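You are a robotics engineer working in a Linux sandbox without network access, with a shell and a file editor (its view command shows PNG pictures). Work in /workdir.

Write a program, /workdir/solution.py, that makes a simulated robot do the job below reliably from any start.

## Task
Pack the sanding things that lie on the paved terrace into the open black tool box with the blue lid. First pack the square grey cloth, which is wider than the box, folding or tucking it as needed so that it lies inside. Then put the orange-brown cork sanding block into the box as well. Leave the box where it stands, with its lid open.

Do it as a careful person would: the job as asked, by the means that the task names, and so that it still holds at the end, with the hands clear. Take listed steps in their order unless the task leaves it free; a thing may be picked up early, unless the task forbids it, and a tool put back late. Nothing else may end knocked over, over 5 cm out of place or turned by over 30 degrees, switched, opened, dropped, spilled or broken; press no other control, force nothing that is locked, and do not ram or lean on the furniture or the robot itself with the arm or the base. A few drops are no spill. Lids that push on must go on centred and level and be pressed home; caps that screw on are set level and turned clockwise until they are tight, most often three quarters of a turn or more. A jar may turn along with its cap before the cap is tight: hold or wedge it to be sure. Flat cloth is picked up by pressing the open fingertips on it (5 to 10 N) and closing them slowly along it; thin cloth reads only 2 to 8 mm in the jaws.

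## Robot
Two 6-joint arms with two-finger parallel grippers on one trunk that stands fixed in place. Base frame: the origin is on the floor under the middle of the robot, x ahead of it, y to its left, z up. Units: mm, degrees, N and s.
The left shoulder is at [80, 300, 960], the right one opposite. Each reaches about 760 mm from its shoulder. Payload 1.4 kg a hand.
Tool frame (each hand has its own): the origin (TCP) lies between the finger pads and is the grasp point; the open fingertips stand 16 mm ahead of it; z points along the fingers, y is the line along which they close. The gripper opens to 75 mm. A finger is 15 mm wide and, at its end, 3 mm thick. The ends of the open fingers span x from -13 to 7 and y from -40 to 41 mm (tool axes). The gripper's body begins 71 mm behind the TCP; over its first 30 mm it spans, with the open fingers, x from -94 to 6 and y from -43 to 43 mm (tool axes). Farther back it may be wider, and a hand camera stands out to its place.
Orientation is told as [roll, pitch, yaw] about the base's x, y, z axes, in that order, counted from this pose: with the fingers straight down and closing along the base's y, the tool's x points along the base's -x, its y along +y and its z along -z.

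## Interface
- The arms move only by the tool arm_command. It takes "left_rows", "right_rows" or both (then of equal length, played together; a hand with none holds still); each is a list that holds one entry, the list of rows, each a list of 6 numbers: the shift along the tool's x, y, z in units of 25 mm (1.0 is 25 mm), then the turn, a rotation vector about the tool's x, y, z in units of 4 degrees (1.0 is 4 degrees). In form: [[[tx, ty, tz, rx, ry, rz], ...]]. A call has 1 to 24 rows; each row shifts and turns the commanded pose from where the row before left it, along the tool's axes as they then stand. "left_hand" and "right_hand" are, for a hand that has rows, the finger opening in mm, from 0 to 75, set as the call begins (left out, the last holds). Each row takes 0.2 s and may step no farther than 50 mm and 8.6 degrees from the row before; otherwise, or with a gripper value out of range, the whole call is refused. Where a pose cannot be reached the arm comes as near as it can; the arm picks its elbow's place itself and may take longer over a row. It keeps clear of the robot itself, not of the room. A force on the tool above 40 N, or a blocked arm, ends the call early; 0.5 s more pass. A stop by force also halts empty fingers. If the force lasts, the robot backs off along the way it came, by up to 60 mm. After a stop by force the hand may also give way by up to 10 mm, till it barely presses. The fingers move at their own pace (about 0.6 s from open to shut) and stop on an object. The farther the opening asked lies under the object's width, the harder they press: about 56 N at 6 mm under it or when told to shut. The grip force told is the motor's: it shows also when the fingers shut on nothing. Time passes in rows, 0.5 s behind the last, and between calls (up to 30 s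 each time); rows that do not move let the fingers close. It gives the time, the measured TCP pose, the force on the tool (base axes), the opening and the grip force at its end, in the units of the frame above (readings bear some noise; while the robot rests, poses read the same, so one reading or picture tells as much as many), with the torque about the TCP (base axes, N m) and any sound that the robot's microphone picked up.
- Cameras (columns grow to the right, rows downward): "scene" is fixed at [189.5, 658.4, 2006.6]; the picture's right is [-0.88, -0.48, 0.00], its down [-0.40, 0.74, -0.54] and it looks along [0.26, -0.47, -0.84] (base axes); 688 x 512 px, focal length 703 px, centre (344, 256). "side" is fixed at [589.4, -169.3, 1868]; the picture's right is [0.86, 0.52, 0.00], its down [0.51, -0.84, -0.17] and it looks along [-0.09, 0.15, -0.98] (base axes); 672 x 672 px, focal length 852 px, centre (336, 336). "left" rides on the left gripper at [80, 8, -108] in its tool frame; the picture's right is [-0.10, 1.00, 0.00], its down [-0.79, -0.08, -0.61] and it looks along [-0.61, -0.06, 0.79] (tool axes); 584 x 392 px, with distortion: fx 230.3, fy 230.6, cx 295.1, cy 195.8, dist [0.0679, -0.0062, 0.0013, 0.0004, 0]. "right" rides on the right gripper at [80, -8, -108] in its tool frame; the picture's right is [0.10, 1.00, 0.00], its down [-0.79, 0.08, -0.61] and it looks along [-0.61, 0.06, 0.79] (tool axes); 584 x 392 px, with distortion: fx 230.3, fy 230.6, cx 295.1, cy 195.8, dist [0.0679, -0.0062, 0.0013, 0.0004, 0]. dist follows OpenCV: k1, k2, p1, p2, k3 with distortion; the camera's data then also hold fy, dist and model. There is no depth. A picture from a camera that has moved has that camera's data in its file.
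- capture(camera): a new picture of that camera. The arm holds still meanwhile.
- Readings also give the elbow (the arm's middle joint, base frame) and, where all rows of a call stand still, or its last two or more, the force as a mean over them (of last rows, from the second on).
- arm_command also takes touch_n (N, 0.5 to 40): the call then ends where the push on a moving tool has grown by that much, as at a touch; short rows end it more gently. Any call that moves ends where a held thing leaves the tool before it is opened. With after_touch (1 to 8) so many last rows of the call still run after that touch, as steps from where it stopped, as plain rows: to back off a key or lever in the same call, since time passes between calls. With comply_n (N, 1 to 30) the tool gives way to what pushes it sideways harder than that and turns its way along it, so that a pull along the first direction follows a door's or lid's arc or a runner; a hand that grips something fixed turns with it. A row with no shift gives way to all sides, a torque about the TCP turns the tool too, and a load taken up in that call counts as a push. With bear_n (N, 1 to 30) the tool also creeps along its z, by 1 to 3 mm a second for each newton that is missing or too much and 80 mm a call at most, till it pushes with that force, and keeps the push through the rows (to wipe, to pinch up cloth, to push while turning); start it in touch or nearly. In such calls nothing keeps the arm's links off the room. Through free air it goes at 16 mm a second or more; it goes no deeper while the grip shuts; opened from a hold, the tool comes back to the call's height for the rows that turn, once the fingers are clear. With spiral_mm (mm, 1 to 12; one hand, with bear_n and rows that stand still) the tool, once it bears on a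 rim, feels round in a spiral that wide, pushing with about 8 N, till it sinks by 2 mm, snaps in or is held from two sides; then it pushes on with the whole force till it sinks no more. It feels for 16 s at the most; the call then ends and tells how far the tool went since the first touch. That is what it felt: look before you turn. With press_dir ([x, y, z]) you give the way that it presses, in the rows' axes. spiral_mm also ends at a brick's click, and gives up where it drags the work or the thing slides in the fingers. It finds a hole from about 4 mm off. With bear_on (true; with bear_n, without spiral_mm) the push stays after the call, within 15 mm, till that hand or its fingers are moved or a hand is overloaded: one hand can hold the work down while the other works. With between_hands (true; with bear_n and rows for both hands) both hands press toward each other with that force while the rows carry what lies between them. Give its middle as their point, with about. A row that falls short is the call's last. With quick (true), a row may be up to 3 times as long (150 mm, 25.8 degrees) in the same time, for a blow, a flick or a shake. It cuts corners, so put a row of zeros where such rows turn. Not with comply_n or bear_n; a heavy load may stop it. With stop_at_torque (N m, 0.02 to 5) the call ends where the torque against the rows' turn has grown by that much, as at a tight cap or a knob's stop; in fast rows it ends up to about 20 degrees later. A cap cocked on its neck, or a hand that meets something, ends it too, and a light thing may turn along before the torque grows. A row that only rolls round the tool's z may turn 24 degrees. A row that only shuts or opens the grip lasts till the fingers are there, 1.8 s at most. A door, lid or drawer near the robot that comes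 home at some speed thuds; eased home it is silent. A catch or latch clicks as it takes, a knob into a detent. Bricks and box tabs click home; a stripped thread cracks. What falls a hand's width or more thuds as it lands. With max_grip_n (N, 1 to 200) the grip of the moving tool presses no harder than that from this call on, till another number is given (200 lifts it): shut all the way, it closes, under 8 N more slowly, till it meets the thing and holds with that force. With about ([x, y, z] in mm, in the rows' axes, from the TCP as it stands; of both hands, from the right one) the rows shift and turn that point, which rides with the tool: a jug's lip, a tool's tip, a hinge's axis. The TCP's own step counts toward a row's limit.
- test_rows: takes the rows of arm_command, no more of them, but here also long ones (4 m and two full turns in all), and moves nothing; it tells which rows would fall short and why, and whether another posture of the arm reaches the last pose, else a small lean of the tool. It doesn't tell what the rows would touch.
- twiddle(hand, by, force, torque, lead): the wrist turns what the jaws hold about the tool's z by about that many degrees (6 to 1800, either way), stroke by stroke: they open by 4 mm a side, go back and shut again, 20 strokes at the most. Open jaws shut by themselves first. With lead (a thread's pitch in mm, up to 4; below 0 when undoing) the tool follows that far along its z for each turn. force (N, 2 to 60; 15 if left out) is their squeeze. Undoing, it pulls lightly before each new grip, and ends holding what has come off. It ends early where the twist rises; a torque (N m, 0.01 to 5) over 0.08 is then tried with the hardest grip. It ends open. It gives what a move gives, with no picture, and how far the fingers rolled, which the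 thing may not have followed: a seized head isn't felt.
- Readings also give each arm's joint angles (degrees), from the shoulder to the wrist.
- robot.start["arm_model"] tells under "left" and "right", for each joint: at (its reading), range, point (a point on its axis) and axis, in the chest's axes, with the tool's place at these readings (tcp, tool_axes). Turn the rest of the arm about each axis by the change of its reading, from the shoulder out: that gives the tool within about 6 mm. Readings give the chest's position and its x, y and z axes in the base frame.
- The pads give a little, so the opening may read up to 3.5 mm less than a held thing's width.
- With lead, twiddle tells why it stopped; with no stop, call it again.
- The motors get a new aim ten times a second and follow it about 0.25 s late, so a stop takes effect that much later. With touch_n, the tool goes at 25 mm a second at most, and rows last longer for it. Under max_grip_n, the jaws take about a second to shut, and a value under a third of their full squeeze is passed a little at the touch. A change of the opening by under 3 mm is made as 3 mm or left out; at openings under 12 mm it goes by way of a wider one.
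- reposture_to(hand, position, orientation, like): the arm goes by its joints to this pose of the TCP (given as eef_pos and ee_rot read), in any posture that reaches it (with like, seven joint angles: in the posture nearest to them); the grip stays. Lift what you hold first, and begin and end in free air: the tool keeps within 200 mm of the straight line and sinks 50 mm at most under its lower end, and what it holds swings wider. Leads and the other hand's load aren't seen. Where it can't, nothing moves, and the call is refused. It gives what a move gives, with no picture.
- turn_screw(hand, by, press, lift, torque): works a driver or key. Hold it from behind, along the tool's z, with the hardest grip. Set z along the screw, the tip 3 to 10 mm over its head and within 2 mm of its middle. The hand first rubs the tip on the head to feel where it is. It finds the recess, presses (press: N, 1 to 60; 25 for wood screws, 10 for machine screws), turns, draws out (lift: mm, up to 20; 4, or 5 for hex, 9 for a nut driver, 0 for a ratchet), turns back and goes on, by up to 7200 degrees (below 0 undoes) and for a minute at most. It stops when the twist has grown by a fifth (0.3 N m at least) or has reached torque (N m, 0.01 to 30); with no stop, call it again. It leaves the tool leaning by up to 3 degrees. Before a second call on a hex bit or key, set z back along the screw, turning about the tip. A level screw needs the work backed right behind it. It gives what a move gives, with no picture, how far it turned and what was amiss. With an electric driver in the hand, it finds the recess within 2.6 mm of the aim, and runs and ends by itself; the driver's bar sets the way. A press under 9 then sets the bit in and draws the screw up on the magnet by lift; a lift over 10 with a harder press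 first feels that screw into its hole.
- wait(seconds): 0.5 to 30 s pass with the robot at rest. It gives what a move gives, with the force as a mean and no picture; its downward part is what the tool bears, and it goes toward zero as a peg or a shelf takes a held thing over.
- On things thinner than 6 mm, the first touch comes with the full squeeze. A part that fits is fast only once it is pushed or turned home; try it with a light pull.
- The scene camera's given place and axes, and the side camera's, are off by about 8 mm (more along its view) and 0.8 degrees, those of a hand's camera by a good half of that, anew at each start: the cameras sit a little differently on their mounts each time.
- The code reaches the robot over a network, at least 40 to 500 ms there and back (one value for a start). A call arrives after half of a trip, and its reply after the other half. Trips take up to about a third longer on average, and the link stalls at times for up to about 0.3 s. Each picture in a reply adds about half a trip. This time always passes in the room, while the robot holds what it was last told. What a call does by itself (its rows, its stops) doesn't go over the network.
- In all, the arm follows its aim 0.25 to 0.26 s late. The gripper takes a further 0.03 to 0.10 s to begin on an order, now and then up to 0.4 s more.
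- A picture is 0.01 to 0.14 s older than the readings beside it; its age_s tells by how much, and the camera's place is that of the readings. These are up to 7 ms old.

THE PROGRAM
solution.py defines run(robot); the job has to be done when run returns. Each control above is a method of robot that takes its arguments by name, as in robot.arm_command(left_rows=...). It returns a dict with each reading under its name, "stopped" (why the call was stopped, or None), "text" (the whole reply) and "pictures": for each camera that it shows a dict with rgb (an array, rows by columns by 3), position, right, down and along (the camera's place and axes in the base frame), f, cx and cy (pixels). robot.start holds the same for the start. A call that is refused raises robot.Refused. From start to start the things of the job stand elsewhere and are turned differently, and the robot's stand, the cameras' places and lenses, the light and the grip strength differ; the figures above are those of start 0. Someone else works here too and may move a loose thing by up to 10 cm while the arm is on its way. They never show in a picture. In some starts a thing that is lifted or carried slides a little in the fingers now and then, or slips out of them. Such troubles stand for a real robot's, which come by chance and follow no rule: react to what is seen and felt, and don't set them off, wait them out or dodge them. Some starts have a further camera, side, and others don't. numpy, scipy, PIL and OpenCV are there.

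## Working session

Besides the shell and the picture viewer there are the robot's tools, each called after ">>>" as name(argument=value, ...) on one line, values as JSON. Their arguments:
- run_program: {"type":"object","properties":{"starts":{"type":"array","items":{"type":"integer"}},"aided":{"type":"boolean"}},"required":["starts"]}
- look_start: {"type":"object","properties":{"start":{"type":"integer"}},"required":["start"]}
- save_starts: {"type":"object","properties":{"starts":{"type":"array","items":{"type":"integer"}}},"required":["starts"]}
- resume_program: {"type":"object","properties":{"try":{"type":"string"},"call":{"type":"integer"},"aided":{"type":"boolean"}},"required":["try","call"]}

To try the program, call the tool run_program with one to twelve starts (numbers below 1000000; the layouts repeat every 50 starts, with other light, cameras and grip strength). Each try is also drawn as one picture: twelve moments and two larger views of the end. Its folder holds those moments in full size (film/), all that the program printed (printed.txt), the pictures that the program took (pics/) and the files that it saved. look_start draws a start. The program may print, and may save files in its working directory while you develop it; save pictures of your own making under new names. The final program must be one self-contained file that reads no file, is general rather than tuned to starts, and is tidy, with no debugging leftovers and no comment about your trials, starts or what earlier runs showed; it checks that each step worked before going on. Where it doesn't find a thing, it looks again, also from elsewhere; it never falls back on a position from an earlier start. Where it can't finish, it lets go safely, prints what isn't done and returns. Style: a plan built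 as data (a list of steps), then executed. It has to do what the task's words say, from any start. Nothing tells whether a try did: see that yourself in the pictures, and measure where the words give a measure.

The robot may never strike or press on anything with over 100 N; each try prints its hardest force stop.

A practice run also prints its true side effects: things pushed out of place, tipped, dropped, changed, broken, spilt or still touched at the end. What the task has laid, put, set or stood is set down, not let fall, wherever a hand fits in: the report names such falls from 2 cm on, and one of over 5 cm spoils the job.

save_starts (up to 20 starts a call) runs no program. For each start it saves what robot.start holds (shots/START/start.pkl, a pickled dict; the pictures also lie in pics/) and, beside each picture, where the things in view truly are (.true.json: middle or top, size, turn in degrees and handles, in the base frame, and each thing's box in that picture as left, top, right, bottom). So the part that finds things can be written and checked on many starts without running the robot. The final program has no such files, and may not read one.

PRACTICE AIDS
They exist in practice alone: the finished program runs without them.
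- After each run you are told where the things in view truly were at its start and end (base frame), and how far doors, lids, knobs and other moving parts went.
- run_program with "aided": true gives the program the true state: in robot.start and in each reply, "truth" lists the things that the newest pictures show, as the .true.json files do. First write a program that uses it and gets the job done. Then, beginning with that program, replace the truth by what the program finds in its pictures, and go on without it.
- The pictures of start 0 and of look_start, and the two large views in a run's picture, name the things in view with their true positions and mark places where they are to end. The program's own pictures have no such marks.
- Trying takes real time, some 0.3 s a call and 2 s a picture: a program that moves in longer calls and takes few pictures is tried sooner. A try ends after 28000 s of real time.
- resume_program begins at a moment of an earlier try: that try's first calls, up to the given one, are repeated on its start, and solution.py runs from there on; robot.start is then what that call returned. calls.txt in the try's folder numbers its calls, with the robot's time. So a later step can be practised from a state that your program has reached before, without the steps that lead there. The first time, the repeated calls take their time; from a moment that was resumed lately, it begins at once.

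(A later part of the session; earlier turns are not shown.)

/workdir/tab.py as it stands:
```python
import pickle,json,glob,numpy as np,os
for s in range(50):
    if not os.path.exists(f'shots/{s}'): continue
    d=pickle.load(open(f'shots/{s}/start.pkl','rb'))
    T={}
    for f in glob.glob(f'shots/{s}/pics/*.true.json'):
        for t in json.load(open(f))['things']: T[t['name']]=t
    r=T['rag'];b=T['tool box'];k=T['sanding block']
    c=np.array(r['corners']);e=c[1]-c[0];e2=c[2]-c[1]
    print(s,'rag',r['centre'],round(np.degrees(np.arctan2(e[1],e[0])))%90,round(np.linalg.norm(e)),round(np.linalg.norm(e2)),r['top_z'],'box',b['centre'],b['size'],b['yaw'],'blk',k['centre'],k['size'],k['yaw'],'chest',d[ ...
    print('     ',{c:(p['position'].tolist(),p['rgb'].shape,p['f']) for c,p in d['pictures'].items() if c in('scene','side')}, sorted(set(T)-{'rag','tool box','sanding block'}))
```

View /workdir/pics/m_scene0.jpg

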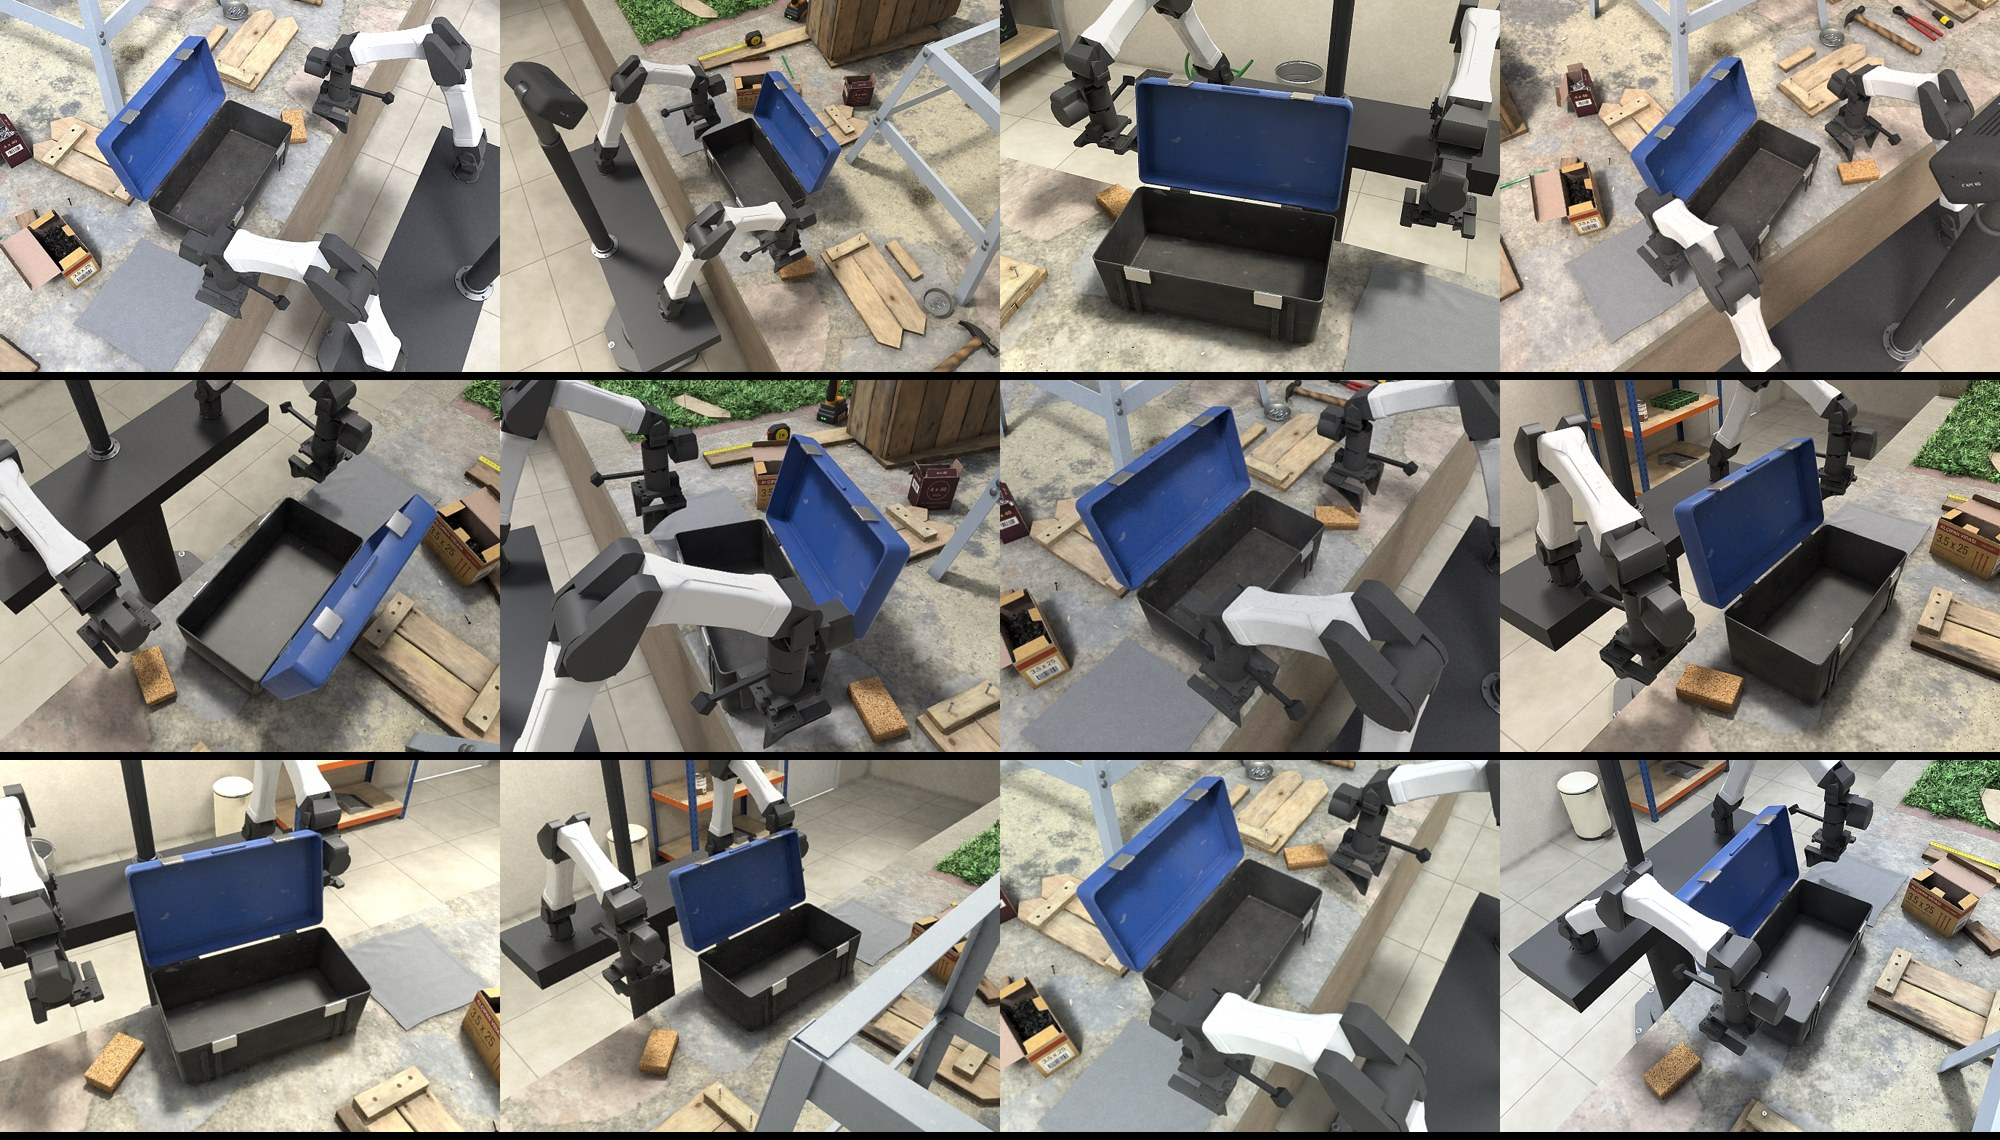

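View /workdir/pics/m_side0.jpg

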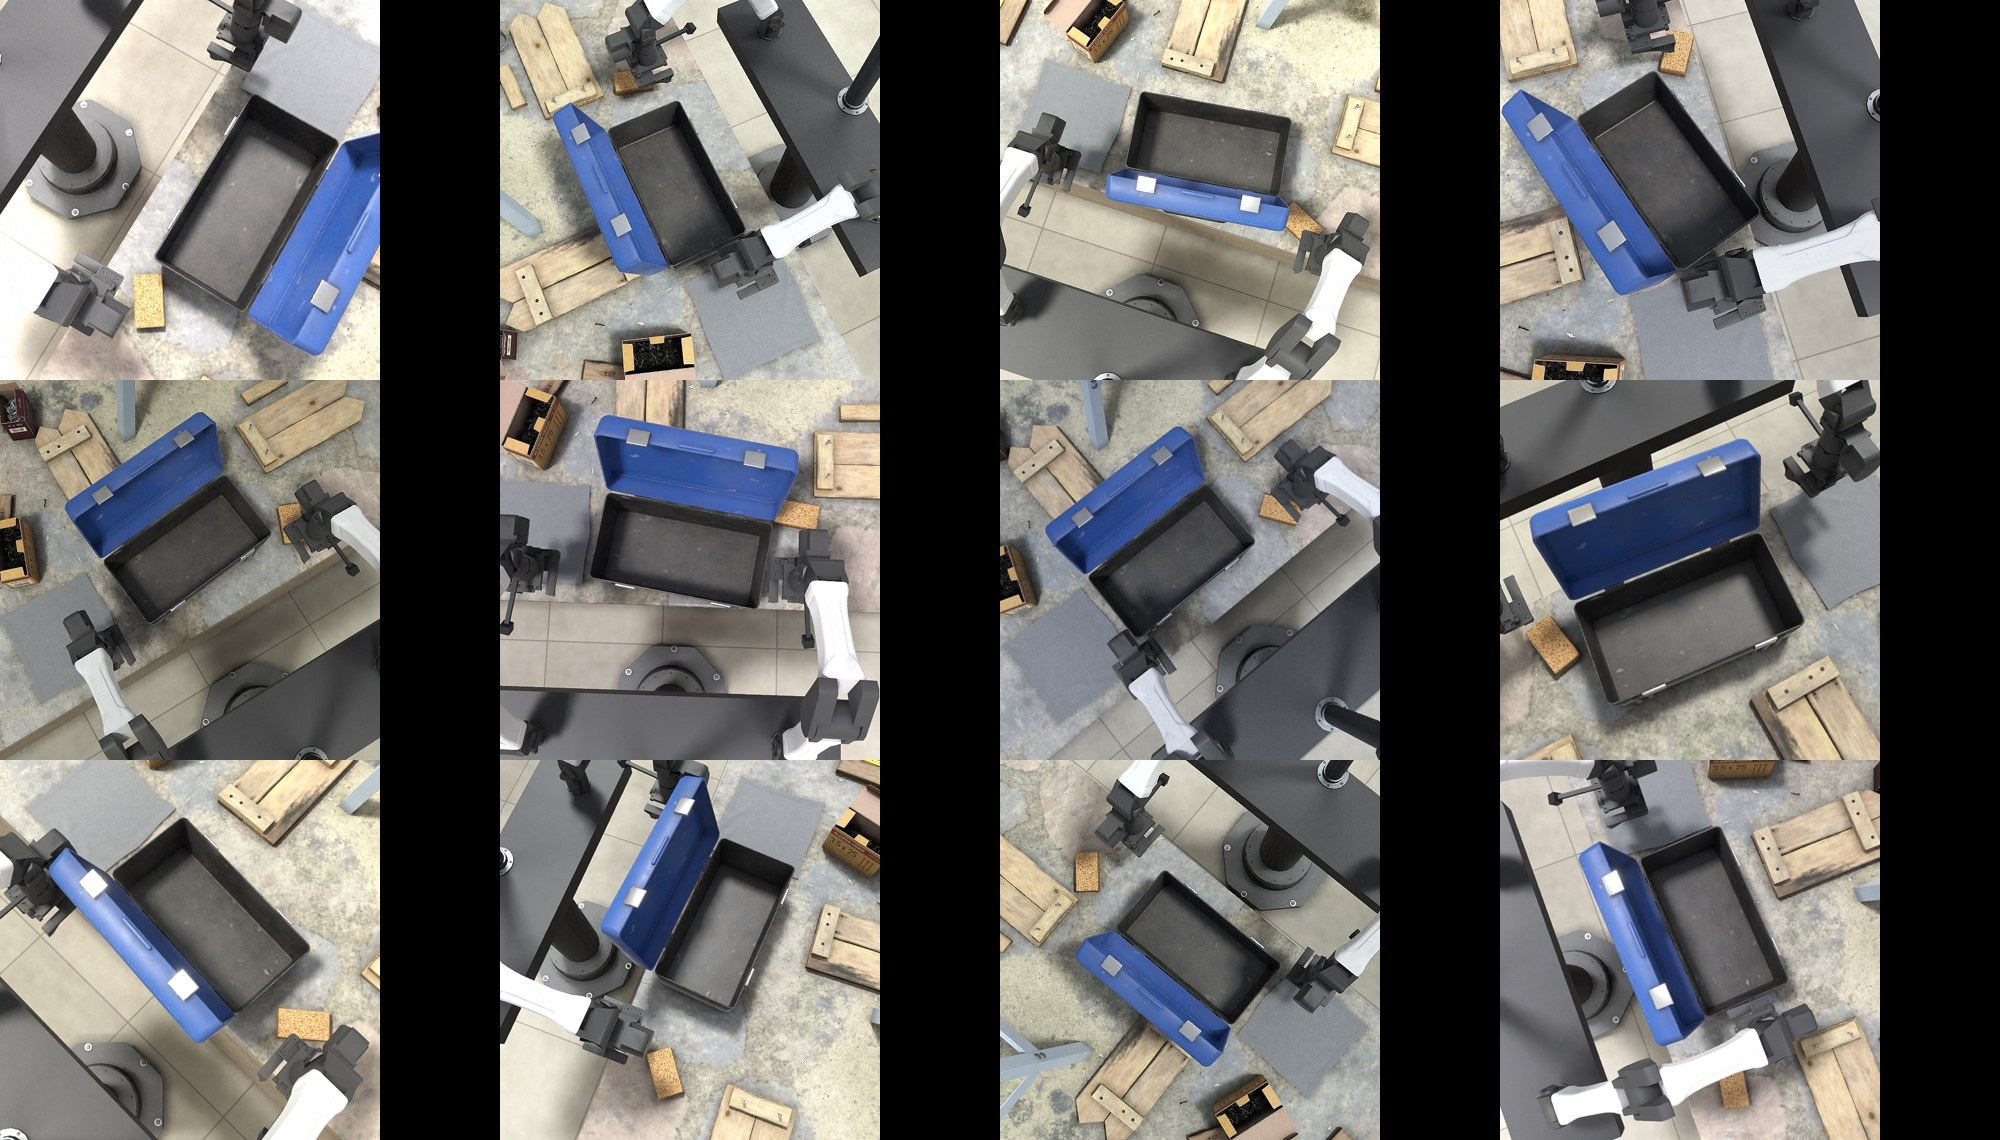

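View /workdir/pics/m_scene1.jpg

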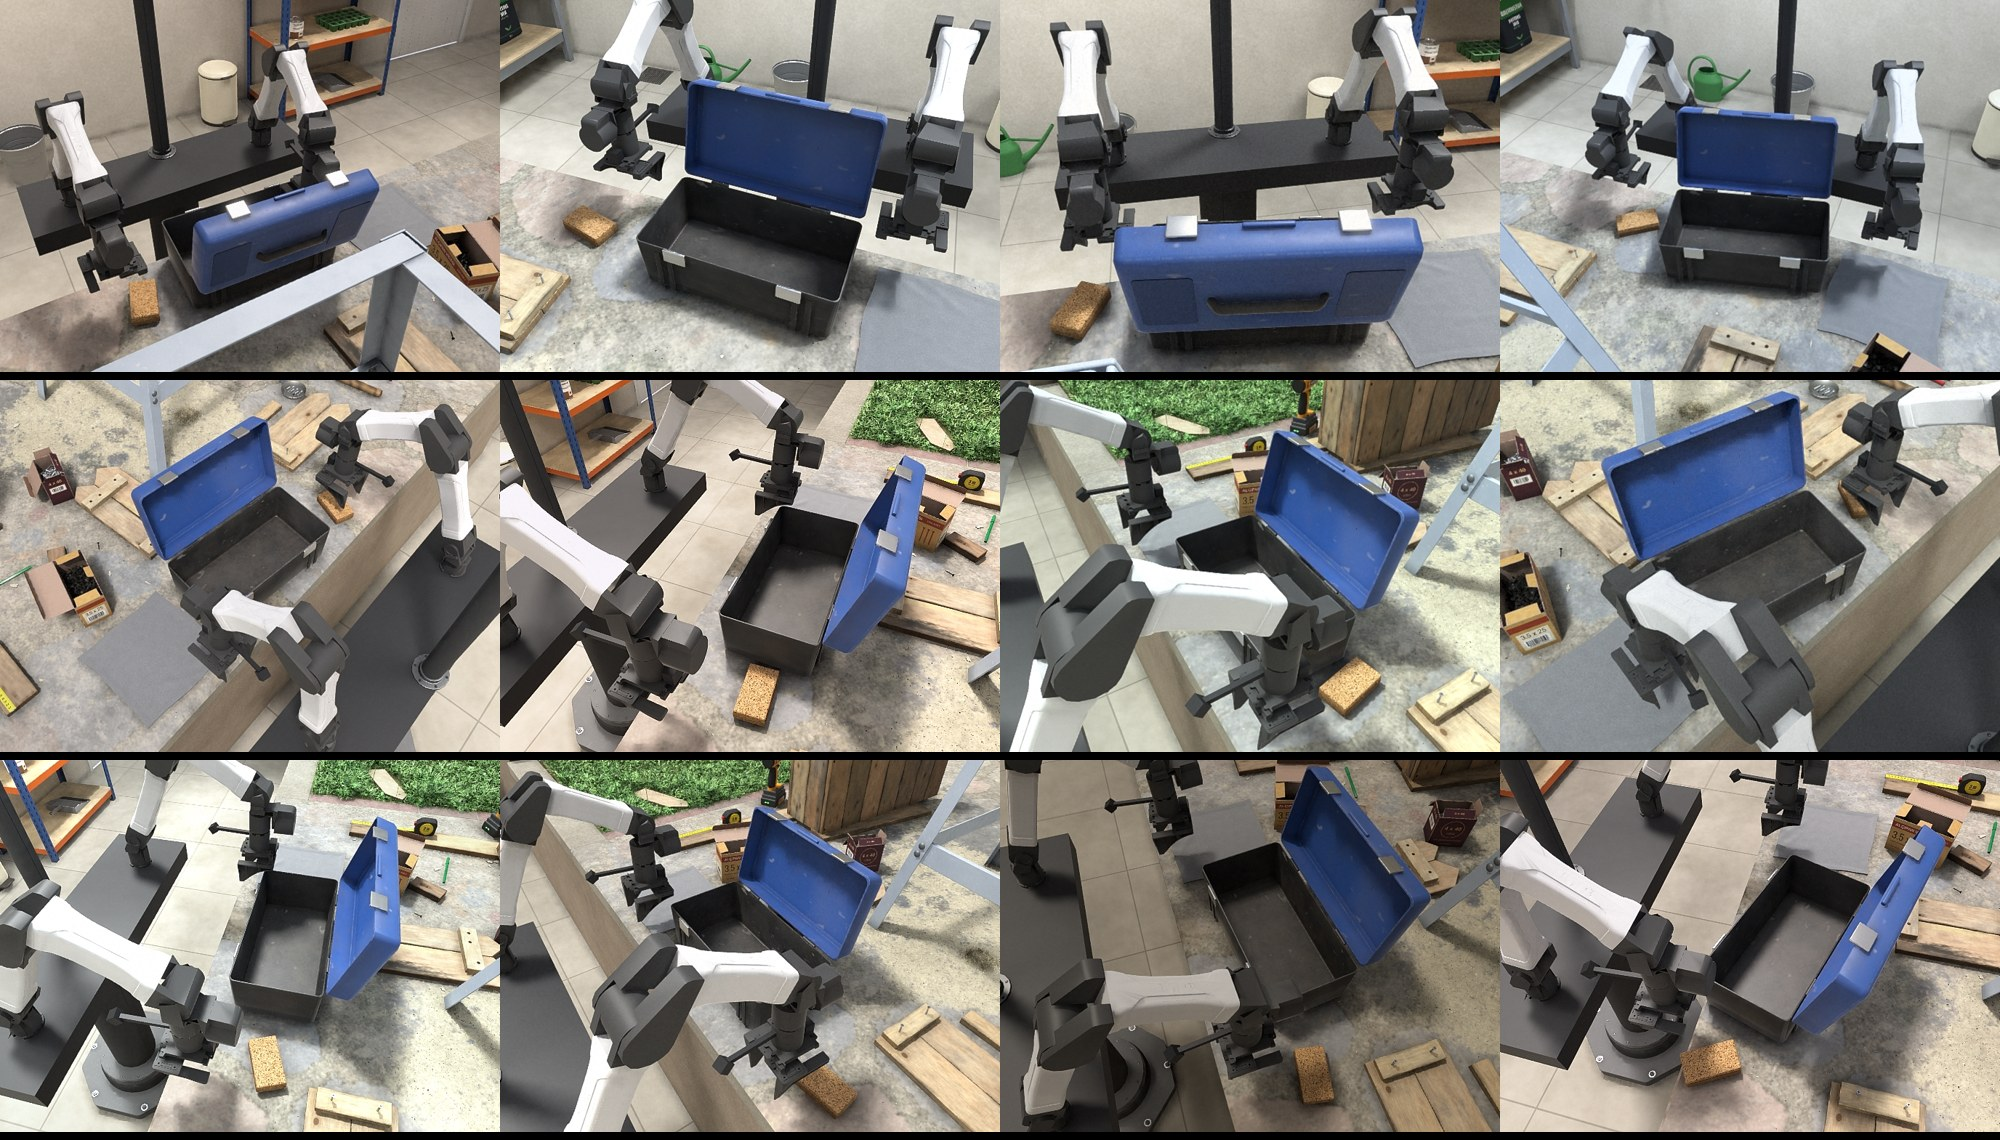

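View /workdir/pics/m_scene2.jpg

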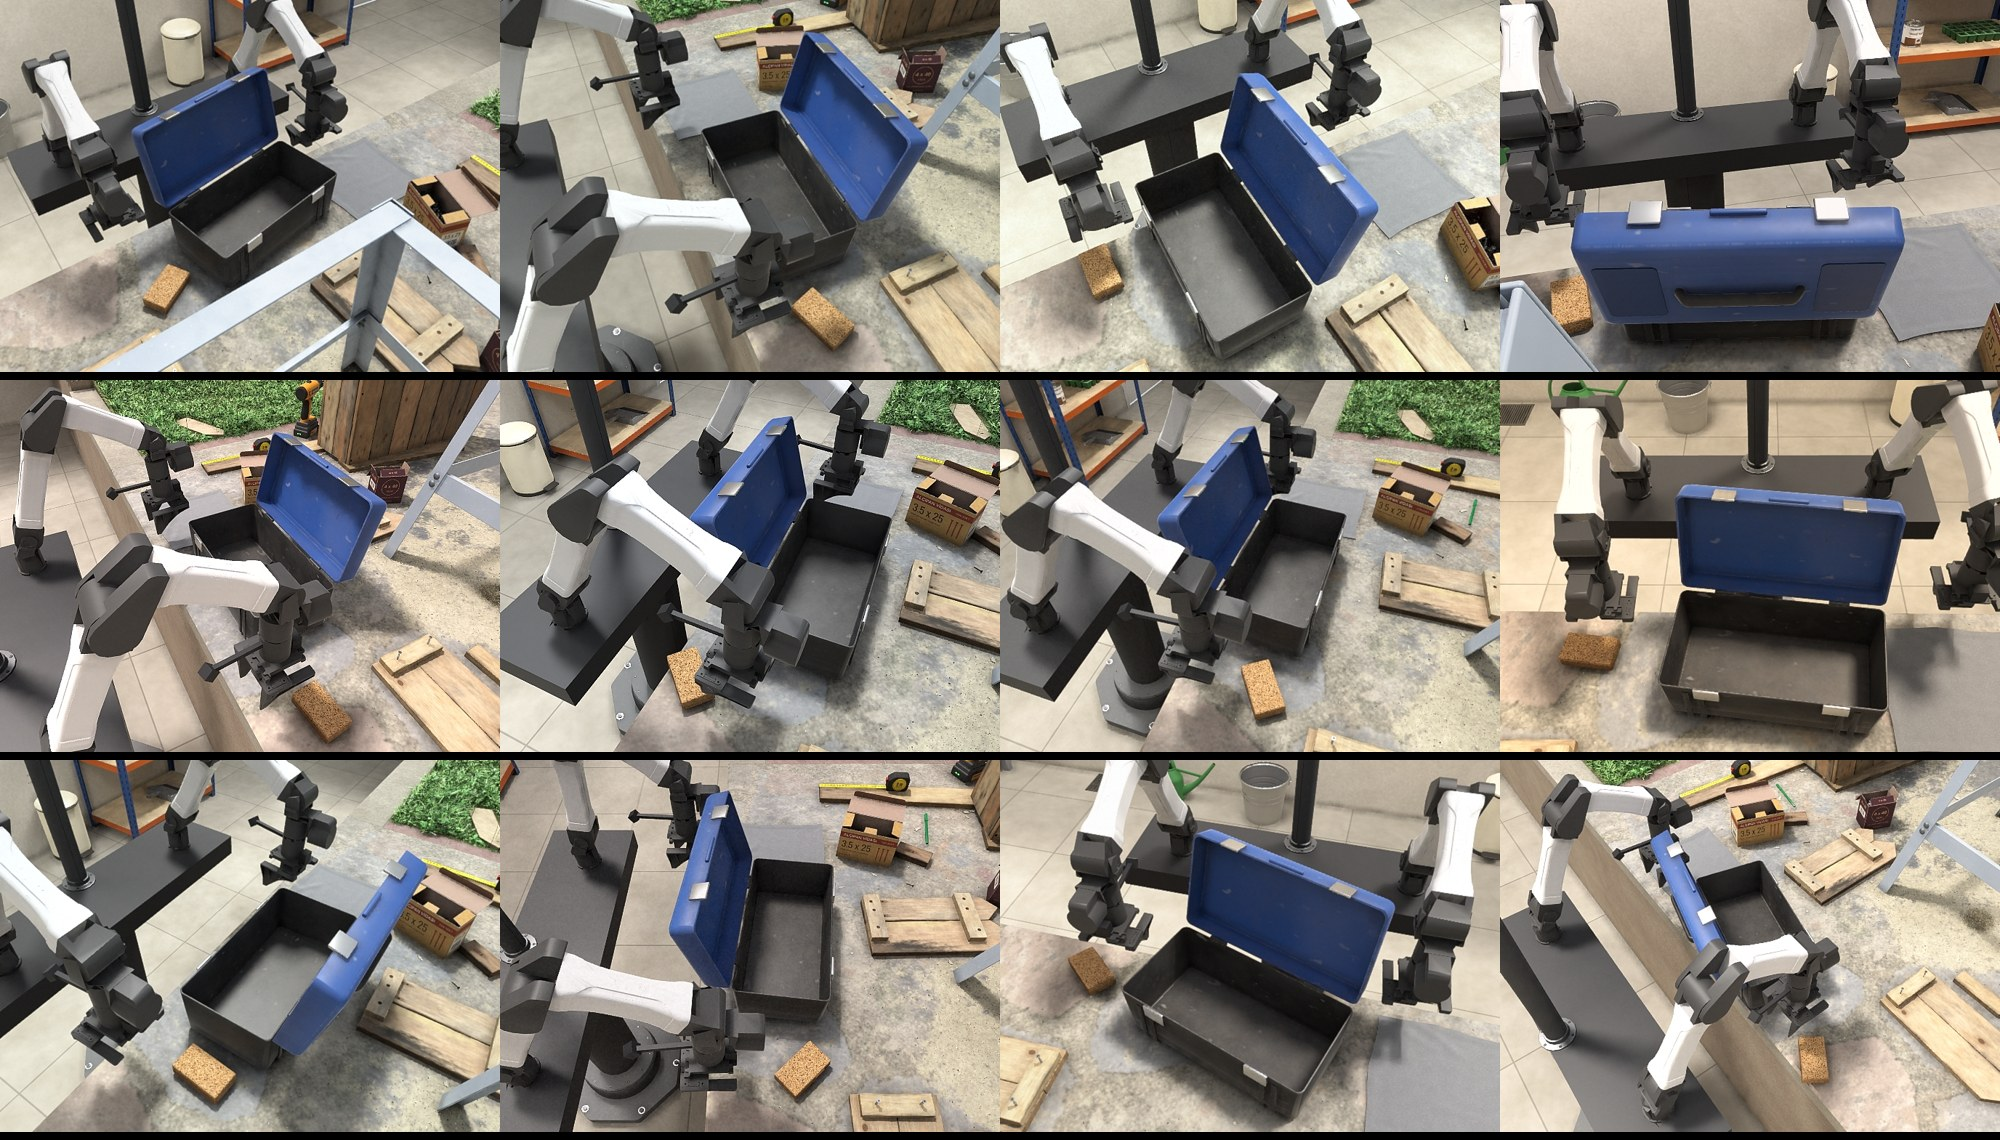

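```bash
cd /workdir; python3 -c "
import json,glob,pickle
for s in [1,2,26,12,15,6]:
    T={}
    for f in glob.glob(f'shots/{s}/pics/*.true.json'):
        for t in json.load(open(f))['things']: T[t['name']]=t
    d=pickle.load(open(f'shots/{s}/start.pkl','rb'))
    print(s,d['left_eef_pos'],d['left_ee_rot'],d['right_eef_pos'],d['right_ee_rot'])
    for k,t in T.items():
        if s==1 or k=='tool box lid': t.pop('box'); print('  ',t)
"
```

```text
1 [397.5, 301.0, 884.8] [-0.3, -0.1, 0.1] [397.3, -300.5, 884.4] [0.3, -0.1, 0.1]
   {'name': 'rag', 'centre': [459.0, 389.0, 803.0], 'corners': [[590.0, 258.0, 804.0], [597.0, 524.0, 803.0], [333.0, 528.0, 804.0], [326.0, 261.0, 803.0]], 'top_z': 806.0, 'own_corners': [[597.0, 524.0, 803.0], [333.0, 528.0, 804.0], [326.0, 261.0, 803.0], [590.0, 258.0, 804.0]], 'lies_open': 1.0}
   {'name': 'tool box', 'centre': [506.0, 25.0, 861.0], 'size': [400.0, 208.0, 123.0], 'yaw': -89.0, 'tilt': 0, 'foot_top_z': [800.0, 923.0]}Traceback (most recent call last):
  File "<string>", line 10, in <module>
    if s==1 or k=='tool box lid': t.pop('box'); print('  ',t)
                                  ~~~~~^^^^^^^
KeyError: 'box'
```

```bash
cd /workdir; python3 -c "
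import json,glob,pickle
for s in range(40):
    T={}
    for f in glob.glob(f'shots/{s}/pics/*.true.json'):
        for t in json.load(open(f))['things']: T[t['name']]=t
    d=pickle.load(open(f'shots/{s}/start.pkl','rb'))
    if s in (1,2,26,12,15,6,31,8,9,16,33): print(s,d['left_eef_pos'],d['left_ee_rot'],d['right_eef_pos'],d['right_ee_rot'])
    for k,t in T.items():
        t.pop('box',0)
        if s==1 or (k=='tool box lid' and s in (2,26,17,20)):  print('  ',t)
        if k=='tool box lid' and t.get('now')!=105: print(s,t.get('now'),end='; ')
"
```

```text
1 [397.5, 301.0, 884.8] [-0.3, -0.1, 0.1] [397.3, -300.5, 884.4] [0.3, -0.1, 0.1]
   {'name': 'rag', 'centre': [459.0, 389.0, 803.0], 'corners': [[590.0, 258.0, 804.0], [597.0, 524.0, 803.0], [333.0, 528.0, 804.0], [326.0, 261.0, 803.0]], 'top_z': 806.0, 'own_corners': [[597.0, 524.0, 803.0], [333.0, 528.0, 804.0], [326.0, 261.0, 803.0], [590.0, 258.0, 804.0]], 'lies_open': 1.0}
   {'name': 'tool box', 'centre': [506.0, 25.0, 861.0], 'size': [400.0, 208.0, 123.0], 'yaw': -89.0, 'tilt': 0, 'foot_top_z': [800.0, 923.0]}
   {'name': 'sanding block', 'centre': [479.0, -335.0, 815.0], 'size': [110.0, 62.0, 30.0], 'yaw': -15.0, 'tilt': 0, 'foot_top_z': [800.0, 830.0]}
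   {'name': 'started screw', 'centre': [708.0, -353.0, 845.0], 'size': [8.0, 8.0, 32.0], 'yaw': -90.0, 'tilt': 0, 'foot_top_z': [829.0, 861.0]}
   {'name': 'brown screw box left flap', 'centre': [648.0, 414.0, 910.0], 'handles': [[656.0, 411.0, 910.0]], 'moves': 'turns', 'axis': [-0.32, -0.95, 0.0], 'pivot': [636.0, 418.0, 908.0], 'now': 6.0, 'shut_open': [0.0, 110.0]}
   {'name': 'short batten', 'centre': [663.0, -353.0, 827.0], 'size': [144.0, 43.0, 18.0], 'yaw': 0.0, 'tilt': 0, 'foot_top_z': [818.0, 836.0]}
   {'name': 'pointed picket', 'centre': [708.0, -516.0, 809.0], 'size': [372.0, 88.0, 18.0], 'yaw': -90.0, 'tilt': 0, 'foot_top_z': [800.0, 818.0]}
   {'name': 'brown screw box lock tab', 'centre': [703.0, 363.0, 912.0], 'handles': [[704.0, 367.0, 913.0]], 'moves': 'turns', 'axis': [0.95, -0.32, 0.0], 'pivot': [700.0, 356.0, 908.0], 'now': 22.0, 'shut_open': [-89.0, 110.0]}
   {'name': 'brown screw box', 'centre': [713.0, 392.0, 854.0], 'size': [161.0, 77.0, 108.0], 'yaw': -18.0, 'tilt': 0, 'foot_top_z': [800.0, 908.0]}
   {'name': 'wood chip', 'centre': [619.0, 617.0, 801.0], 'size': [20.0, 8.0, 2.0], 'yaw': 25.0, 'tilt': 0, 'foot_top_z': [800.0, 802.0]}
   {'name': 'brown screw box lid', 'centre': [738.0, 470.0, 913.0], 'handles': [[746.0, 494.0, 913.0]], 'moves': 'turns', 'axis': [-0.95, 0.32, 0.0], 'pivot': [725.0, 429.0, 910.0], 'now': 177.2, 'shut_open': [0.0, 170.0]}
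   {'name': 'brown screw box right flap', 'centre': [778.0, 370.0, 912.0], 'handles': [[770.0, 373.0, 913.0]], 'moves': 'turns', 'axis': [0.32, 0.95, 0.0], 'pivot': [789.0, 367.0, 908.0], 'now': 14.0, 'shut_open': [0.0, 110.0]}
   {'name': 'tool box lid', 'centre': [681.0, 27.0, 1017.0], 'handles': [[673.0, 27.0, 1129.0]], 'moves': 'turns', 'axis': [-0.01, 1.0, 0.0], 'pivot': [612.0, 26.0, 924.0], 'now': 105.0, 'shut_open': [0.0, 105.0]}
2 [397.8, 303.1, 884.9] [0.4, -0.2, 0.0] [379.5, -409.7, 884.1] [-0.5, -0.3, 0.6]
   {'name': 'tool box lid', 'centre': [449.0, -75.0, 1017.0], 'handles': [[456.0, -74.0, 1129.0]], 'moves': 'turns', 'axis': [0.12, -0.99, 0.0], 'pivot': [517.0, -67.0, 924.0], 'now': 105.0, 'shut_open': [0.0, 105.0]}
6 [306.3, 298.2, 885.5] [-0.3, -0.2, -0.5] [398.7, -299.2, 884.6] [0.4, -0.4, 0.3]
8 [307.0, 300.1, 885.1] [-0.5, -0.3, 0.0] [398.8, -302.4, 884.4] [-0.1, -0.4, 0.1]
9 [305.9, 299.7, 885.0] [0.4, -0.2, -0.5] [397.6, -303.2, 884.2] [-0.6, -0.1, 0.1]
12 [387.9, 223.8, 884.7] [0.3, 0.1, 0.3] [398.1, -300.4, 885.7] [-0.3, -0.3, 0.4]
15 [379.0, 408.5, 887.4] [0.3, 0.0, -0.6] [398.2, -299.9, 890.7] [-0.5, -0.3, 0.6]
16 [305.9, 300.3, 884.7] [0.4, 0.0, -0.4] [397.6, -303.2, 884.5] [-0.4, -0.1, 0.0]
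   {'name': 'tool box lid', 'centre': [745.0, 70.0, 1017.0], 'handles': [[737.0, 70.0, 1129.0]], 'moves': 'turns', 'axis': [0.0, 1.0, 0.0], 'pivot': [676.0, 70.0, 924.0], 'now': 105.0, 'shut_open': [0.0, 105.0]}
   {'name': 'tool box lid', 'centre': [745.0, 70.0, 1017.0], 'handles': [[737.0, 70.0, 1129.0]], 'moves': 'turns', 'axis': [0.0, 1.0, 0.0], 'pivot': [676.0, 70.0, 924.0], 'now': 105.0, 'shut_open': [0.0, 105.0]}
26 [397.4, 303.1, 885.1] [0.4, -0.2, 0.1] [397.5, -302.3, 882.7] [-0.2, -0.1, 0.1]
   {'name': 'tool box lid', 'centre': [604.0, 64.0, 1017.0], 'handles': [[604.0, 56.0, 1129.0]], 'moves': 'turns', 'axis': [-1.0, 0.0, 0.0], 'pivot': [604.0, -5.0, 924.0], 'now': 105.0, 'shut_open': [0.0, 105.0]}
31 [378.2, 407.3, 886.0] [-0.1, -0.1, -0.6] [399.0, -299.1, 884.8] [0.4, -0.5, 0.2]
33 [307.0, 300.8, 884.1] [-0.3, -0.3, 0.1] [398.7, -300.9, 884.2] [0.3, -0.3, -0.1]
```

>>> save_starts(starts=[40,41,42,43,44,45,46,47,48,49])

```text
shots/40: start.pkl, pics/000_scene.true.json, pics/000_right.true.json, pics/000_left.true.json, pics/000_side.true.json
shots/41: start.pkl, pics/000_scene.true.json, pics/000_right.true.json, pics/000_left.true.json, pics/000_side.true.json
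shots/42: start.pkl, pics/000_scene.true.json, pics/000_right.true.json, pics/000_left.true.json, pics/000_side.true.json
shots/43: start.pkl, pics/000_scene.true.json, pics/000_right.true.json, pics/000_left.true.json, pics/000_side.true.json
shots/44: start.pkl, pics/000_scene.true.json, pics/000_right.true.json, pics/000_left.true.json, pics/000_side.true.json
shots/45: start.pkl, pics/000_scene.true.json, pics/000_right.true.json, pics/000_left.true.json, pics/000_side.true.json
start 46: the simulator could not run this start; take another
shots/47: start.pkl, pics/000_scene.true.json, pics/000_right.true.json, pics/000_left.true.json, pics/000_side.true.json
shots/48: start.pkl, pics/000_scene.true.json, pics/000_right.true.json, pics/000_left.true.json, pics/000_side.true.json
shots/49: start.pkl, pics/000_scene.true.json, pics/000_right.true.json, pics/000_left.true.json, pics/000_side.true.json
```

```bash
cd /workdir; mkdir -p dev; cat > dev/k0.py <<'E'
import numpy as np, cv2, pickle
from scipy.spatial.transform import Rotation as Rot
DOWN=np.diag([-1.,1.,-1.])
def rv(v): return cv2.Rodrigues(np.asarray(v,float))[0]
def logr(R): return Rot.from_matrix(R).as_rotvec()
def rpy(a): return Rot.from_euler('xyz',a,degrees=True).as_matrix()@DOWN
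class Kin:
    def __init__(s,start,hand):
        m=start['arm_model'][hand]; c=np.array(start['chest position'])
        u=[i for i,a in enumerate(m['axis']) if np.any(a)]; s.u=u
        s.at=np.radians(m['at'])[u]; s.rng=np.radians(m['range'])[u]
        s.pt=np.array(m['point'])[u]+c; s.ax=np.array(m['axis'])[u]; s.ax/=np.linalg.norm(s.ax,axis=1)[:,None]
        s.tcp=np.array(m['tcp'])+c; s.R=Rot.from_matrix(np.array(m['tool_axes']).T).as_matrix()
    def frames(s,q):
        R=np.eye(3);t=np.zeros(3);out=[]
        for i in range(6):
            r=rv(s.ax[i]*(q[i]-s.at[i])); t=t+R@(s.pt[i]-r@s.pt[i]); R=R@r; out.append((R,t))
        return out
    def fk(s,q):
        R,t=s.frames(q)[-1]; return R@s.tcp+t,R@s.R
    def ik(s,p,Rg,q):
        q=q.copy()
        for _ in range(60):
            F=s.frames(q);R,t=F[-1];x=R@s.tcp+t
            e=np.r_[p-x,200*logr(Rg@(R@s.R).T)]
            if np.linalg.norm(e)<.3: return q
            J=np.array([np.r_[np.cross(r@s.ax[i],x-(r@s.pt[i]+tt)),200*r@s.ax[i]] for i,(r,tt) in enumerate(F)]).T
            d=J.T@np.linalg.solve(J@J.T+100*np.eye(6),e); d*=min(1,.3/np.abs(d).max())
            q=np.clip(q+d,s.rng[:,0],s.rng[:,1])
        return None
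class Arm:
    def __init__(s,robot,hand):
        s.r=robot;s.h=hand;s.last=robot.start;s.p,s.R=s.pose()
    def pose(s): return np.array(s.last[s.h+'_eef_pos']),rpy(s.last[s.h+'_ee_rot'])
    def send(s,rows,grip=None,tag='',**kw):
        a={s.h+'_rows':[rows]}
        if grip is not None:a[s.h+'_hand']=grip
        s.last=r=s.r.arm_command(**a,**kw);h=s.h
        print(tag,'t',r['time'],'cmd',s.p.round(1),np.round(Rot.from_matrix(s.R@DOWN).as_euler('xyz',degrees=True),1),'pos',r[h+'_eef_pos'],r[h+'_ee_rot'],'F',r[h+'_ft_force'],'w',r[h+'_gripper_width'],r[h+'_grasp_force'],'q',r[h+'_joint angles'],r['stopped'],list(r.get('pictures',{})))
        return r
    def go(s,p,R=None,step=30,turn=6,**kw):
        p=np.array(p,float);R=s.R if R is None else R
        w=logr(s.R.T@R);n=int(max(1,np.ceil(np.linalg.norm(p-s.p)/step),np.ceil(np.degrees(np.linalg.norm(w))/turn)))
        d=(p-s.p)/n;rows=[]
        for i in range(n):
            rows.append(np.r_[s.R.T@d/25,np.degrees(w)/n/4].tolist());s.p=s.p+d;s.R=s.R@rv(w/n)
        for i in range(0,n,24): r=s.send(rows[i:i+24],**kw)
        return r
    def still(s,n=1,**kw): return s.send([[0]*6]*n,**kw)
def orient(az,tilt,roll=0):
    return rv([0,0,np.radians(az)])@rv([0,-np.radians(tilt),0])@rv([0,0,np.radians(roll)])@DOWN
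def thing(r,n):
    t=r['truth']
    if isinstance(t,dict): t=t.get('things',t)
    for x in t:
        if x['name']==n:return x
E
cat dev/k0.py > solution.py; cat >> solution.py <<'E'
def run(robot):
    L=Arm(robot,'left');K=Kin(robot.start,'left')
    print(type(robot.start['truth']))
    rag=thing(robot.start,'rag');box=thing(robot.start,'tool box')
    c=np.array(rag['centre']);az=np.degrees(np.arctan2(c[1]-300,c[0]-60))
    R=orient(az,18)
    def snap(*cams):
        for cam in cams: r=robot.capture(camera=cam)
        print('   ',thing(r,'rag'))
    L.go(L.p+[0,0,60]);L.still(2);L.still(2)
    L.go([c[0],c[1],900],R);print(L.last['text'])
    snap('left')
    L.go([c[0],c[1],840],R)
    L.go([c[0],c[1],805],R,step=5,touch_n=5,tag='touch');print(L.last['text'])
    L.still(2)
    L.still(6,bear_n=7,tag='bear');snap('left')
    for g in (55,35,15,0): L.still(3,bear_n=7,grip=g,tag='close')
    print(L.last['text'])
    snap('left','scene')
    L.p,L.R=L.pose()
    L.go(L.p+[0,0,100]);snap('left','scene')
    L.go([520,360,1120],orient(az,30));snap('left','side','scene')
    b=np.array(box['centre'])
    L.go([b[0],b[1]+110,1120],orient(-20,35));snap('left','side','scene')
    L.go([b[0],b[1]+110,1120],orient(-20,35,-70));snap('left','side','scene')
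    L.go([b[0],b[1]+110,1000],orient(-20,25,-70));snap('left','side','scene')
    L.go([b[0],b[1]+110,900],orient(-20,22,-70));snap('left','side','scene')
    L.still(3,grip=60);
    L.go([b[0]-50,b[1]+110,1050],orient(-20,25,-70));
    L.go([400,300,1050],orient(0,10,0));snap('left','side','scene')
E
python3 tab.py | tail -20 | grep rag | cut -c1-200
```

```text
39 rag [559.0, 389.0, 803.0] 88 266 264 806.0 box [563.0, 16.0, 861.0] [400.0, 208.0, 123.0] -97.0 blk [493.0, -325.0, 815.0] [110.0, 62.0, 30.0] -168.0 chest [-0.1, 0.1, 959.9] [399.5, 300.5, 884.7]
40 rag [559.0, 339.0, 803.0] 88 266 264 806.0 box [569.0, -19.0, 861.0] [400.0, 208.0, 123.0] -83.0 blk [431.0, -324.0, 815.0] [110.0, 62.0, 30.0] 50.0 chest [0.0, -0.1, 959.9] [393.7, 300.7, 891.6]
41 rag [559.0, 389.0, 803.0] 88 266 264 806.0 box [570.0, 20.0, 861.0] [400.0, 208.0, 123.0] -90.0 blk [577.0, -368.0, 815.0] [110.0, 62.0, 30.0] 145.0 chest [-0.1, 0.0, 960.0] [397.1, 299.2, 884.9]
42 rag [609.0, 389.0, 803.0] 88 266 264 806.0 box [608.0, 25.0, 861.0] [400.0, 208.0, 123.0] 73.0 blk [517.0, -295.0, 815.0] [110.0, 62.0, 30.0] -46.0 chest [-0.0, -0.1, 959.9] [306.7, 302.7, 884.8]
43 rag [559.0, 389.0, 803.0] 88 266 264 806.0 box [525.0, 21.0, 861.0] [400.0, 208.0, 123.0] -79.0 blk [520.0, -385.0, 815.0] [110.0, 62.0, 30.0] -22.0 chest [-0.1, -0.1, 959.9] [398.6, 298.1, 885.6]
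44 rag [609.0, 439.0, 803.0] 88 266 264 806.0 box [608.0, 53.0, 861.0] [400.0, 208.0, 123.0] -81.0 blk [544.0, -286.0, 815.0] [110.0, 62.0, 30.0] 75.0 chest [0.1, 0.2, 960.0] [394.3, 297.1, 887.9]
45 rag [609.0, 439.0, 803.0] 88 266 264 806.0 box [586.0, -37.0, 861.0] [400.0, 208.0, 123.0] 0.0 blk [527.0, -252.0, 815.0] [110.0, 62.0, 30.0] 20.0 chest [-0.0, -0.1, 959.9] [398.0, 302.4, 885.7]
47 rag [559.0, 389.0, 803.0] 88 266 264 806.0 box [558.0, 14.0, 861.0] [400.0, 208.0, 123.0] 89.0 blk [490.0, -305.0, 815.0] [110.0, 62.0, 30.0] -11.0 chest [-0.2, 0.1, 960.0] [397.5, 297.7, 885.8]
48 rag [609.0, 389.0, 803.0] 88 266 264 806.0 box [507.0, 8.0, 861.0] [400.0, 208.0, 123.0] -90.0 blk [583.0, -312.0, 815.0] [110.0, 62.0, 30.0] 11.0 chest [-0.1, -0.1, 960.0] [397.4, 297.5, 885.1]
49 rag [509.0, 439.0, 803.0] 88 266 264 806.0 box [472.0, 31.0, 861.0] [400.0, 208.0, 123.0] 68.0 blk [467.0, -276.0, 815.0] [110.0, 62.0, 30.0] 118.0 chest [-0.1, -0.0, 959.8] [496.4, 303.0, 886.9]
```

>>> run_program(starts=[4], aided=true)

```text
start 4: the program ran to its end; ended at 46 s after 45 calls; force stops 0; side effects: none; picture: runs/004_start4/film.png
truly, at the start (base frame, mm): rag middle [559.0, 389.0, 803.0], its own corners [[697.0, 524.0, 803.0], [433.0, 528.0, 804.0], [426.0, 261.0, 803.0], [690.0, 258.0, 804.0]], 100% lying open; tool box middle [576.0, -11.0, 861.0], turned -84.0 degrees; sanding block middle [510.0, -309.0, 815.0], turned -22.0 degrees; started screw middle [720.0, -353.0, 845.0], turned -90.0 degrees; brown screw box left flap middle [748.0, 414.0, 910.0], turned to 6.0 degrees (shut 0.0, open 110.0); short batten middle [763.0, -353.0, 827.0], turned 0.0 degrees; pointed picket middle [719.0, -516.0, 809.0], turned -90.0 degrees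; brown screw box lock tab middle [803.0, 363.0, 912.0], turned to 22.0 degrees (shut -89.0, open 110.0); started screw middle [808.0, -353.0, 845.0], turned -90.0 degrees; brown screw box middle [813.0, 392.0, 854.0], turned -18.0 degrees; wood chip middle [827.0, 303.0, 801.0], turned -40.0 degrees
truly, at the end (base frame, mm): rag middle [529.0, 289.0, 821.0], its own corners [[582.0, 260.0, 803.0], [520.0, 358.0, 803.0], [503.0, 344.0, 803.0], [551.0, 262.0, 802.0]], 28% lying open; tool box middle [576.0, -11.0, 861.0], turned -84.0 degrees; sanding block middle [510.0, -309.0, 815.0], turned -22.0 degrees; started screw middle [720.0, -353.0, 845.0], turned -90.0 degrees; short batten middle [763.0, -353.0, 827.0], turned 0.0 degrees; pointed picket middle [719.0, -516.0, 809.0], turned -90.0 degrees; started screw middle [808.0, -353.0, 845.0], turned -90.0 degrees
truly, parts that move: brown screw box left flap turns from 0 (shut) to 110 (open) degrees: 6 at the start, 6 to 6 on the way, 6 at the end; brown screw box lock tab turns from -89 (shut) to 110 (open) degrees: 22 at the start, 22 to 22 on the way, 22 at the end; brown screw box lid turns from 0 (shut) to 170 (open) degrees: 177.2 at the start, 177.2 to 177.2 on the way, 177.2 at the end; brown screw box right flap turns from 0 (shut) to 110 (open) degrees: 14 at the start, 14 to 14 on the way, 14 at the end; tape hook slides from 0 (shut) to 56 (open) mm: 56 at the start, 56 to 56 on the way, 56 at the end; outer tape length slides from 0 (shut) to 56 (open) mm: 56 at the start, 56 to 56 on the way, 56 at the end; tool box lid turns from 0 (shut) to 105 (open) degrees: 105 at the start, 105 to 105 on the way, 105 at the end
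07.0, 378.0, 971.0], [476.0, 346.0, 967.0], [557.0, 222.0, 1010.0]], 'top_z': 1082.0, 'own_corners': [[610.0, 288.0, 920.0], [524.0, 323.0, 890.0], [522.0, 291.0, 892.0], [584.0, 269.0, 913.0]], 'lies_open': 0.16}
 t 32.3 cmd [ 576.   99. 1120.] [ 33.3 -11.3 -93.4] pos [538.8, 294.0, 1078.9] [27.6, -10.8, -68.9] F [11.1, -0.9, 5.7] w 3.8 56.2 q [6.6, 29.6, 0.0, 49.1, 72.0, 94.0, -60.7] None []
    {'name': 'rag', 'centre': [545.0, 300.0, 979.0], 'corners': [[621.0, 274.0, 958.0], [582.0, 377.0, 963.0], [472.0, 285.0, 951.0], [503.0, 234.0, 984.0]], 'top_z': 1067.0, 'own_corners': [[590.0, 259.0, 901.0], [525.0, 338.0, 887.0], [508.0, 332.0, 890.0], [559.0, 261.0, 896.0]], 'lies_open': 0.17}
 t 34.7 cmd [ 576.   99. 1000.] [ 23.7  -8.3 -91.7] pos [531.0, 292.2, 975.5] [20.7, -8.0, -68.2] F [1.2, -0.1, 1.8] w 3.8 55.9 q [6.7, 29.0, 0.0, 71.8, 57.3, 93.1, -60.6] None []
    {'name': 'rag', 'centre': [535.0, 301.0, 878.0], 'corners': [[609.0, 270.0, 849.0], [582.0, 360.0, 859.0], [458.0, 298.0, 851.0], [495.0, 231.0, 881.0]], 'top_z': 966.0, 'own_corners': [[582.0, 260.0, 803.0], [524.0, 340.0, 802.0], [505.0, 339.0, 802.0], [553.0, 262.0, 802.0]], 'lies_open': 0.2}
 t 36.8 cmd [576.  99. 900.] [ 20.8  -7.4 -91.4] pos [524.7, 291.3, 875.5] [18.0, -6.8, -68.1] F [-1.0, 0.9, 1.4] w 3.8 56.7 q [6.8, 33.1, 0.0, 87.6, 40.3, 92.8, -60.6] None []
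    {'name': 'rag', 'centre': [530.0, 288.0, 821.0], 'corners': [[619.0, 248.0, 807.0], [518.0, 379.0, 826.0], [445.0, 327.0, 805.0], [510.0, 202.0, 809.0]], 'top_z': 867.0, 'own_corners': [[582.0, 260.0, 803.0], [521.0, 355.0, 803.0], [503.0, 343.0, 803.0], [551.0, 262.0, 802.0]], 'lies_open': 0.28}
 t 39.1 cmd [576.  99. 900.] [ 20.8  -7.4 -91.4] pos [523.1, 290.6, 872.8] [17.5, -6.7, -68.4] F [-0.2, -0.6, 0.6] w 60.5 0.1 q [6.9, 33.2, 0.0, 87.9, 40.3, 92.6, -61.0] None []
 t 41.0 cmd [ 526.   99. 1050.] [ 23.7  -8.3 -91.7] pos [489.2, 272.4, 1012.9] [18.5, -7.0, -68.9] F [-0.8, 1.6, -1.8] w 60.5 0.0 q [10.1, 22.6, 0.0, 71.7, 66.2, 93.7, -58.3] None []
 t 44.8 cmd [ 400.  300. 1050.] [ -0. -10.  -0.] pos [296.7, 413.3, 1031.8] [1.3, -5.7, 21.5] F [0.3, -0.9, -1.0] w 60.5 0.1 q [-24.4, 3.2, 0.0, 88.7, 82.3, 91.0, -3.0] None []
    {'name': 'rag', 'centre': [529.0, 289.0, 821.0], 'corners': [[619.0, 248.0, 807.0], [517.0, 379.0, 825.0], [445.0, 327.0, 805.0], [510.0, 202.0, 809.0]], 'top_z': 869.0, 'own_corners': [[582.0, 260.0, 803.0], [520.0, 358.0, 803.0], [503.0, 344.0, 803.0], [551.0, 262.0, 802.0]], 'lies_open': 0.28}
```

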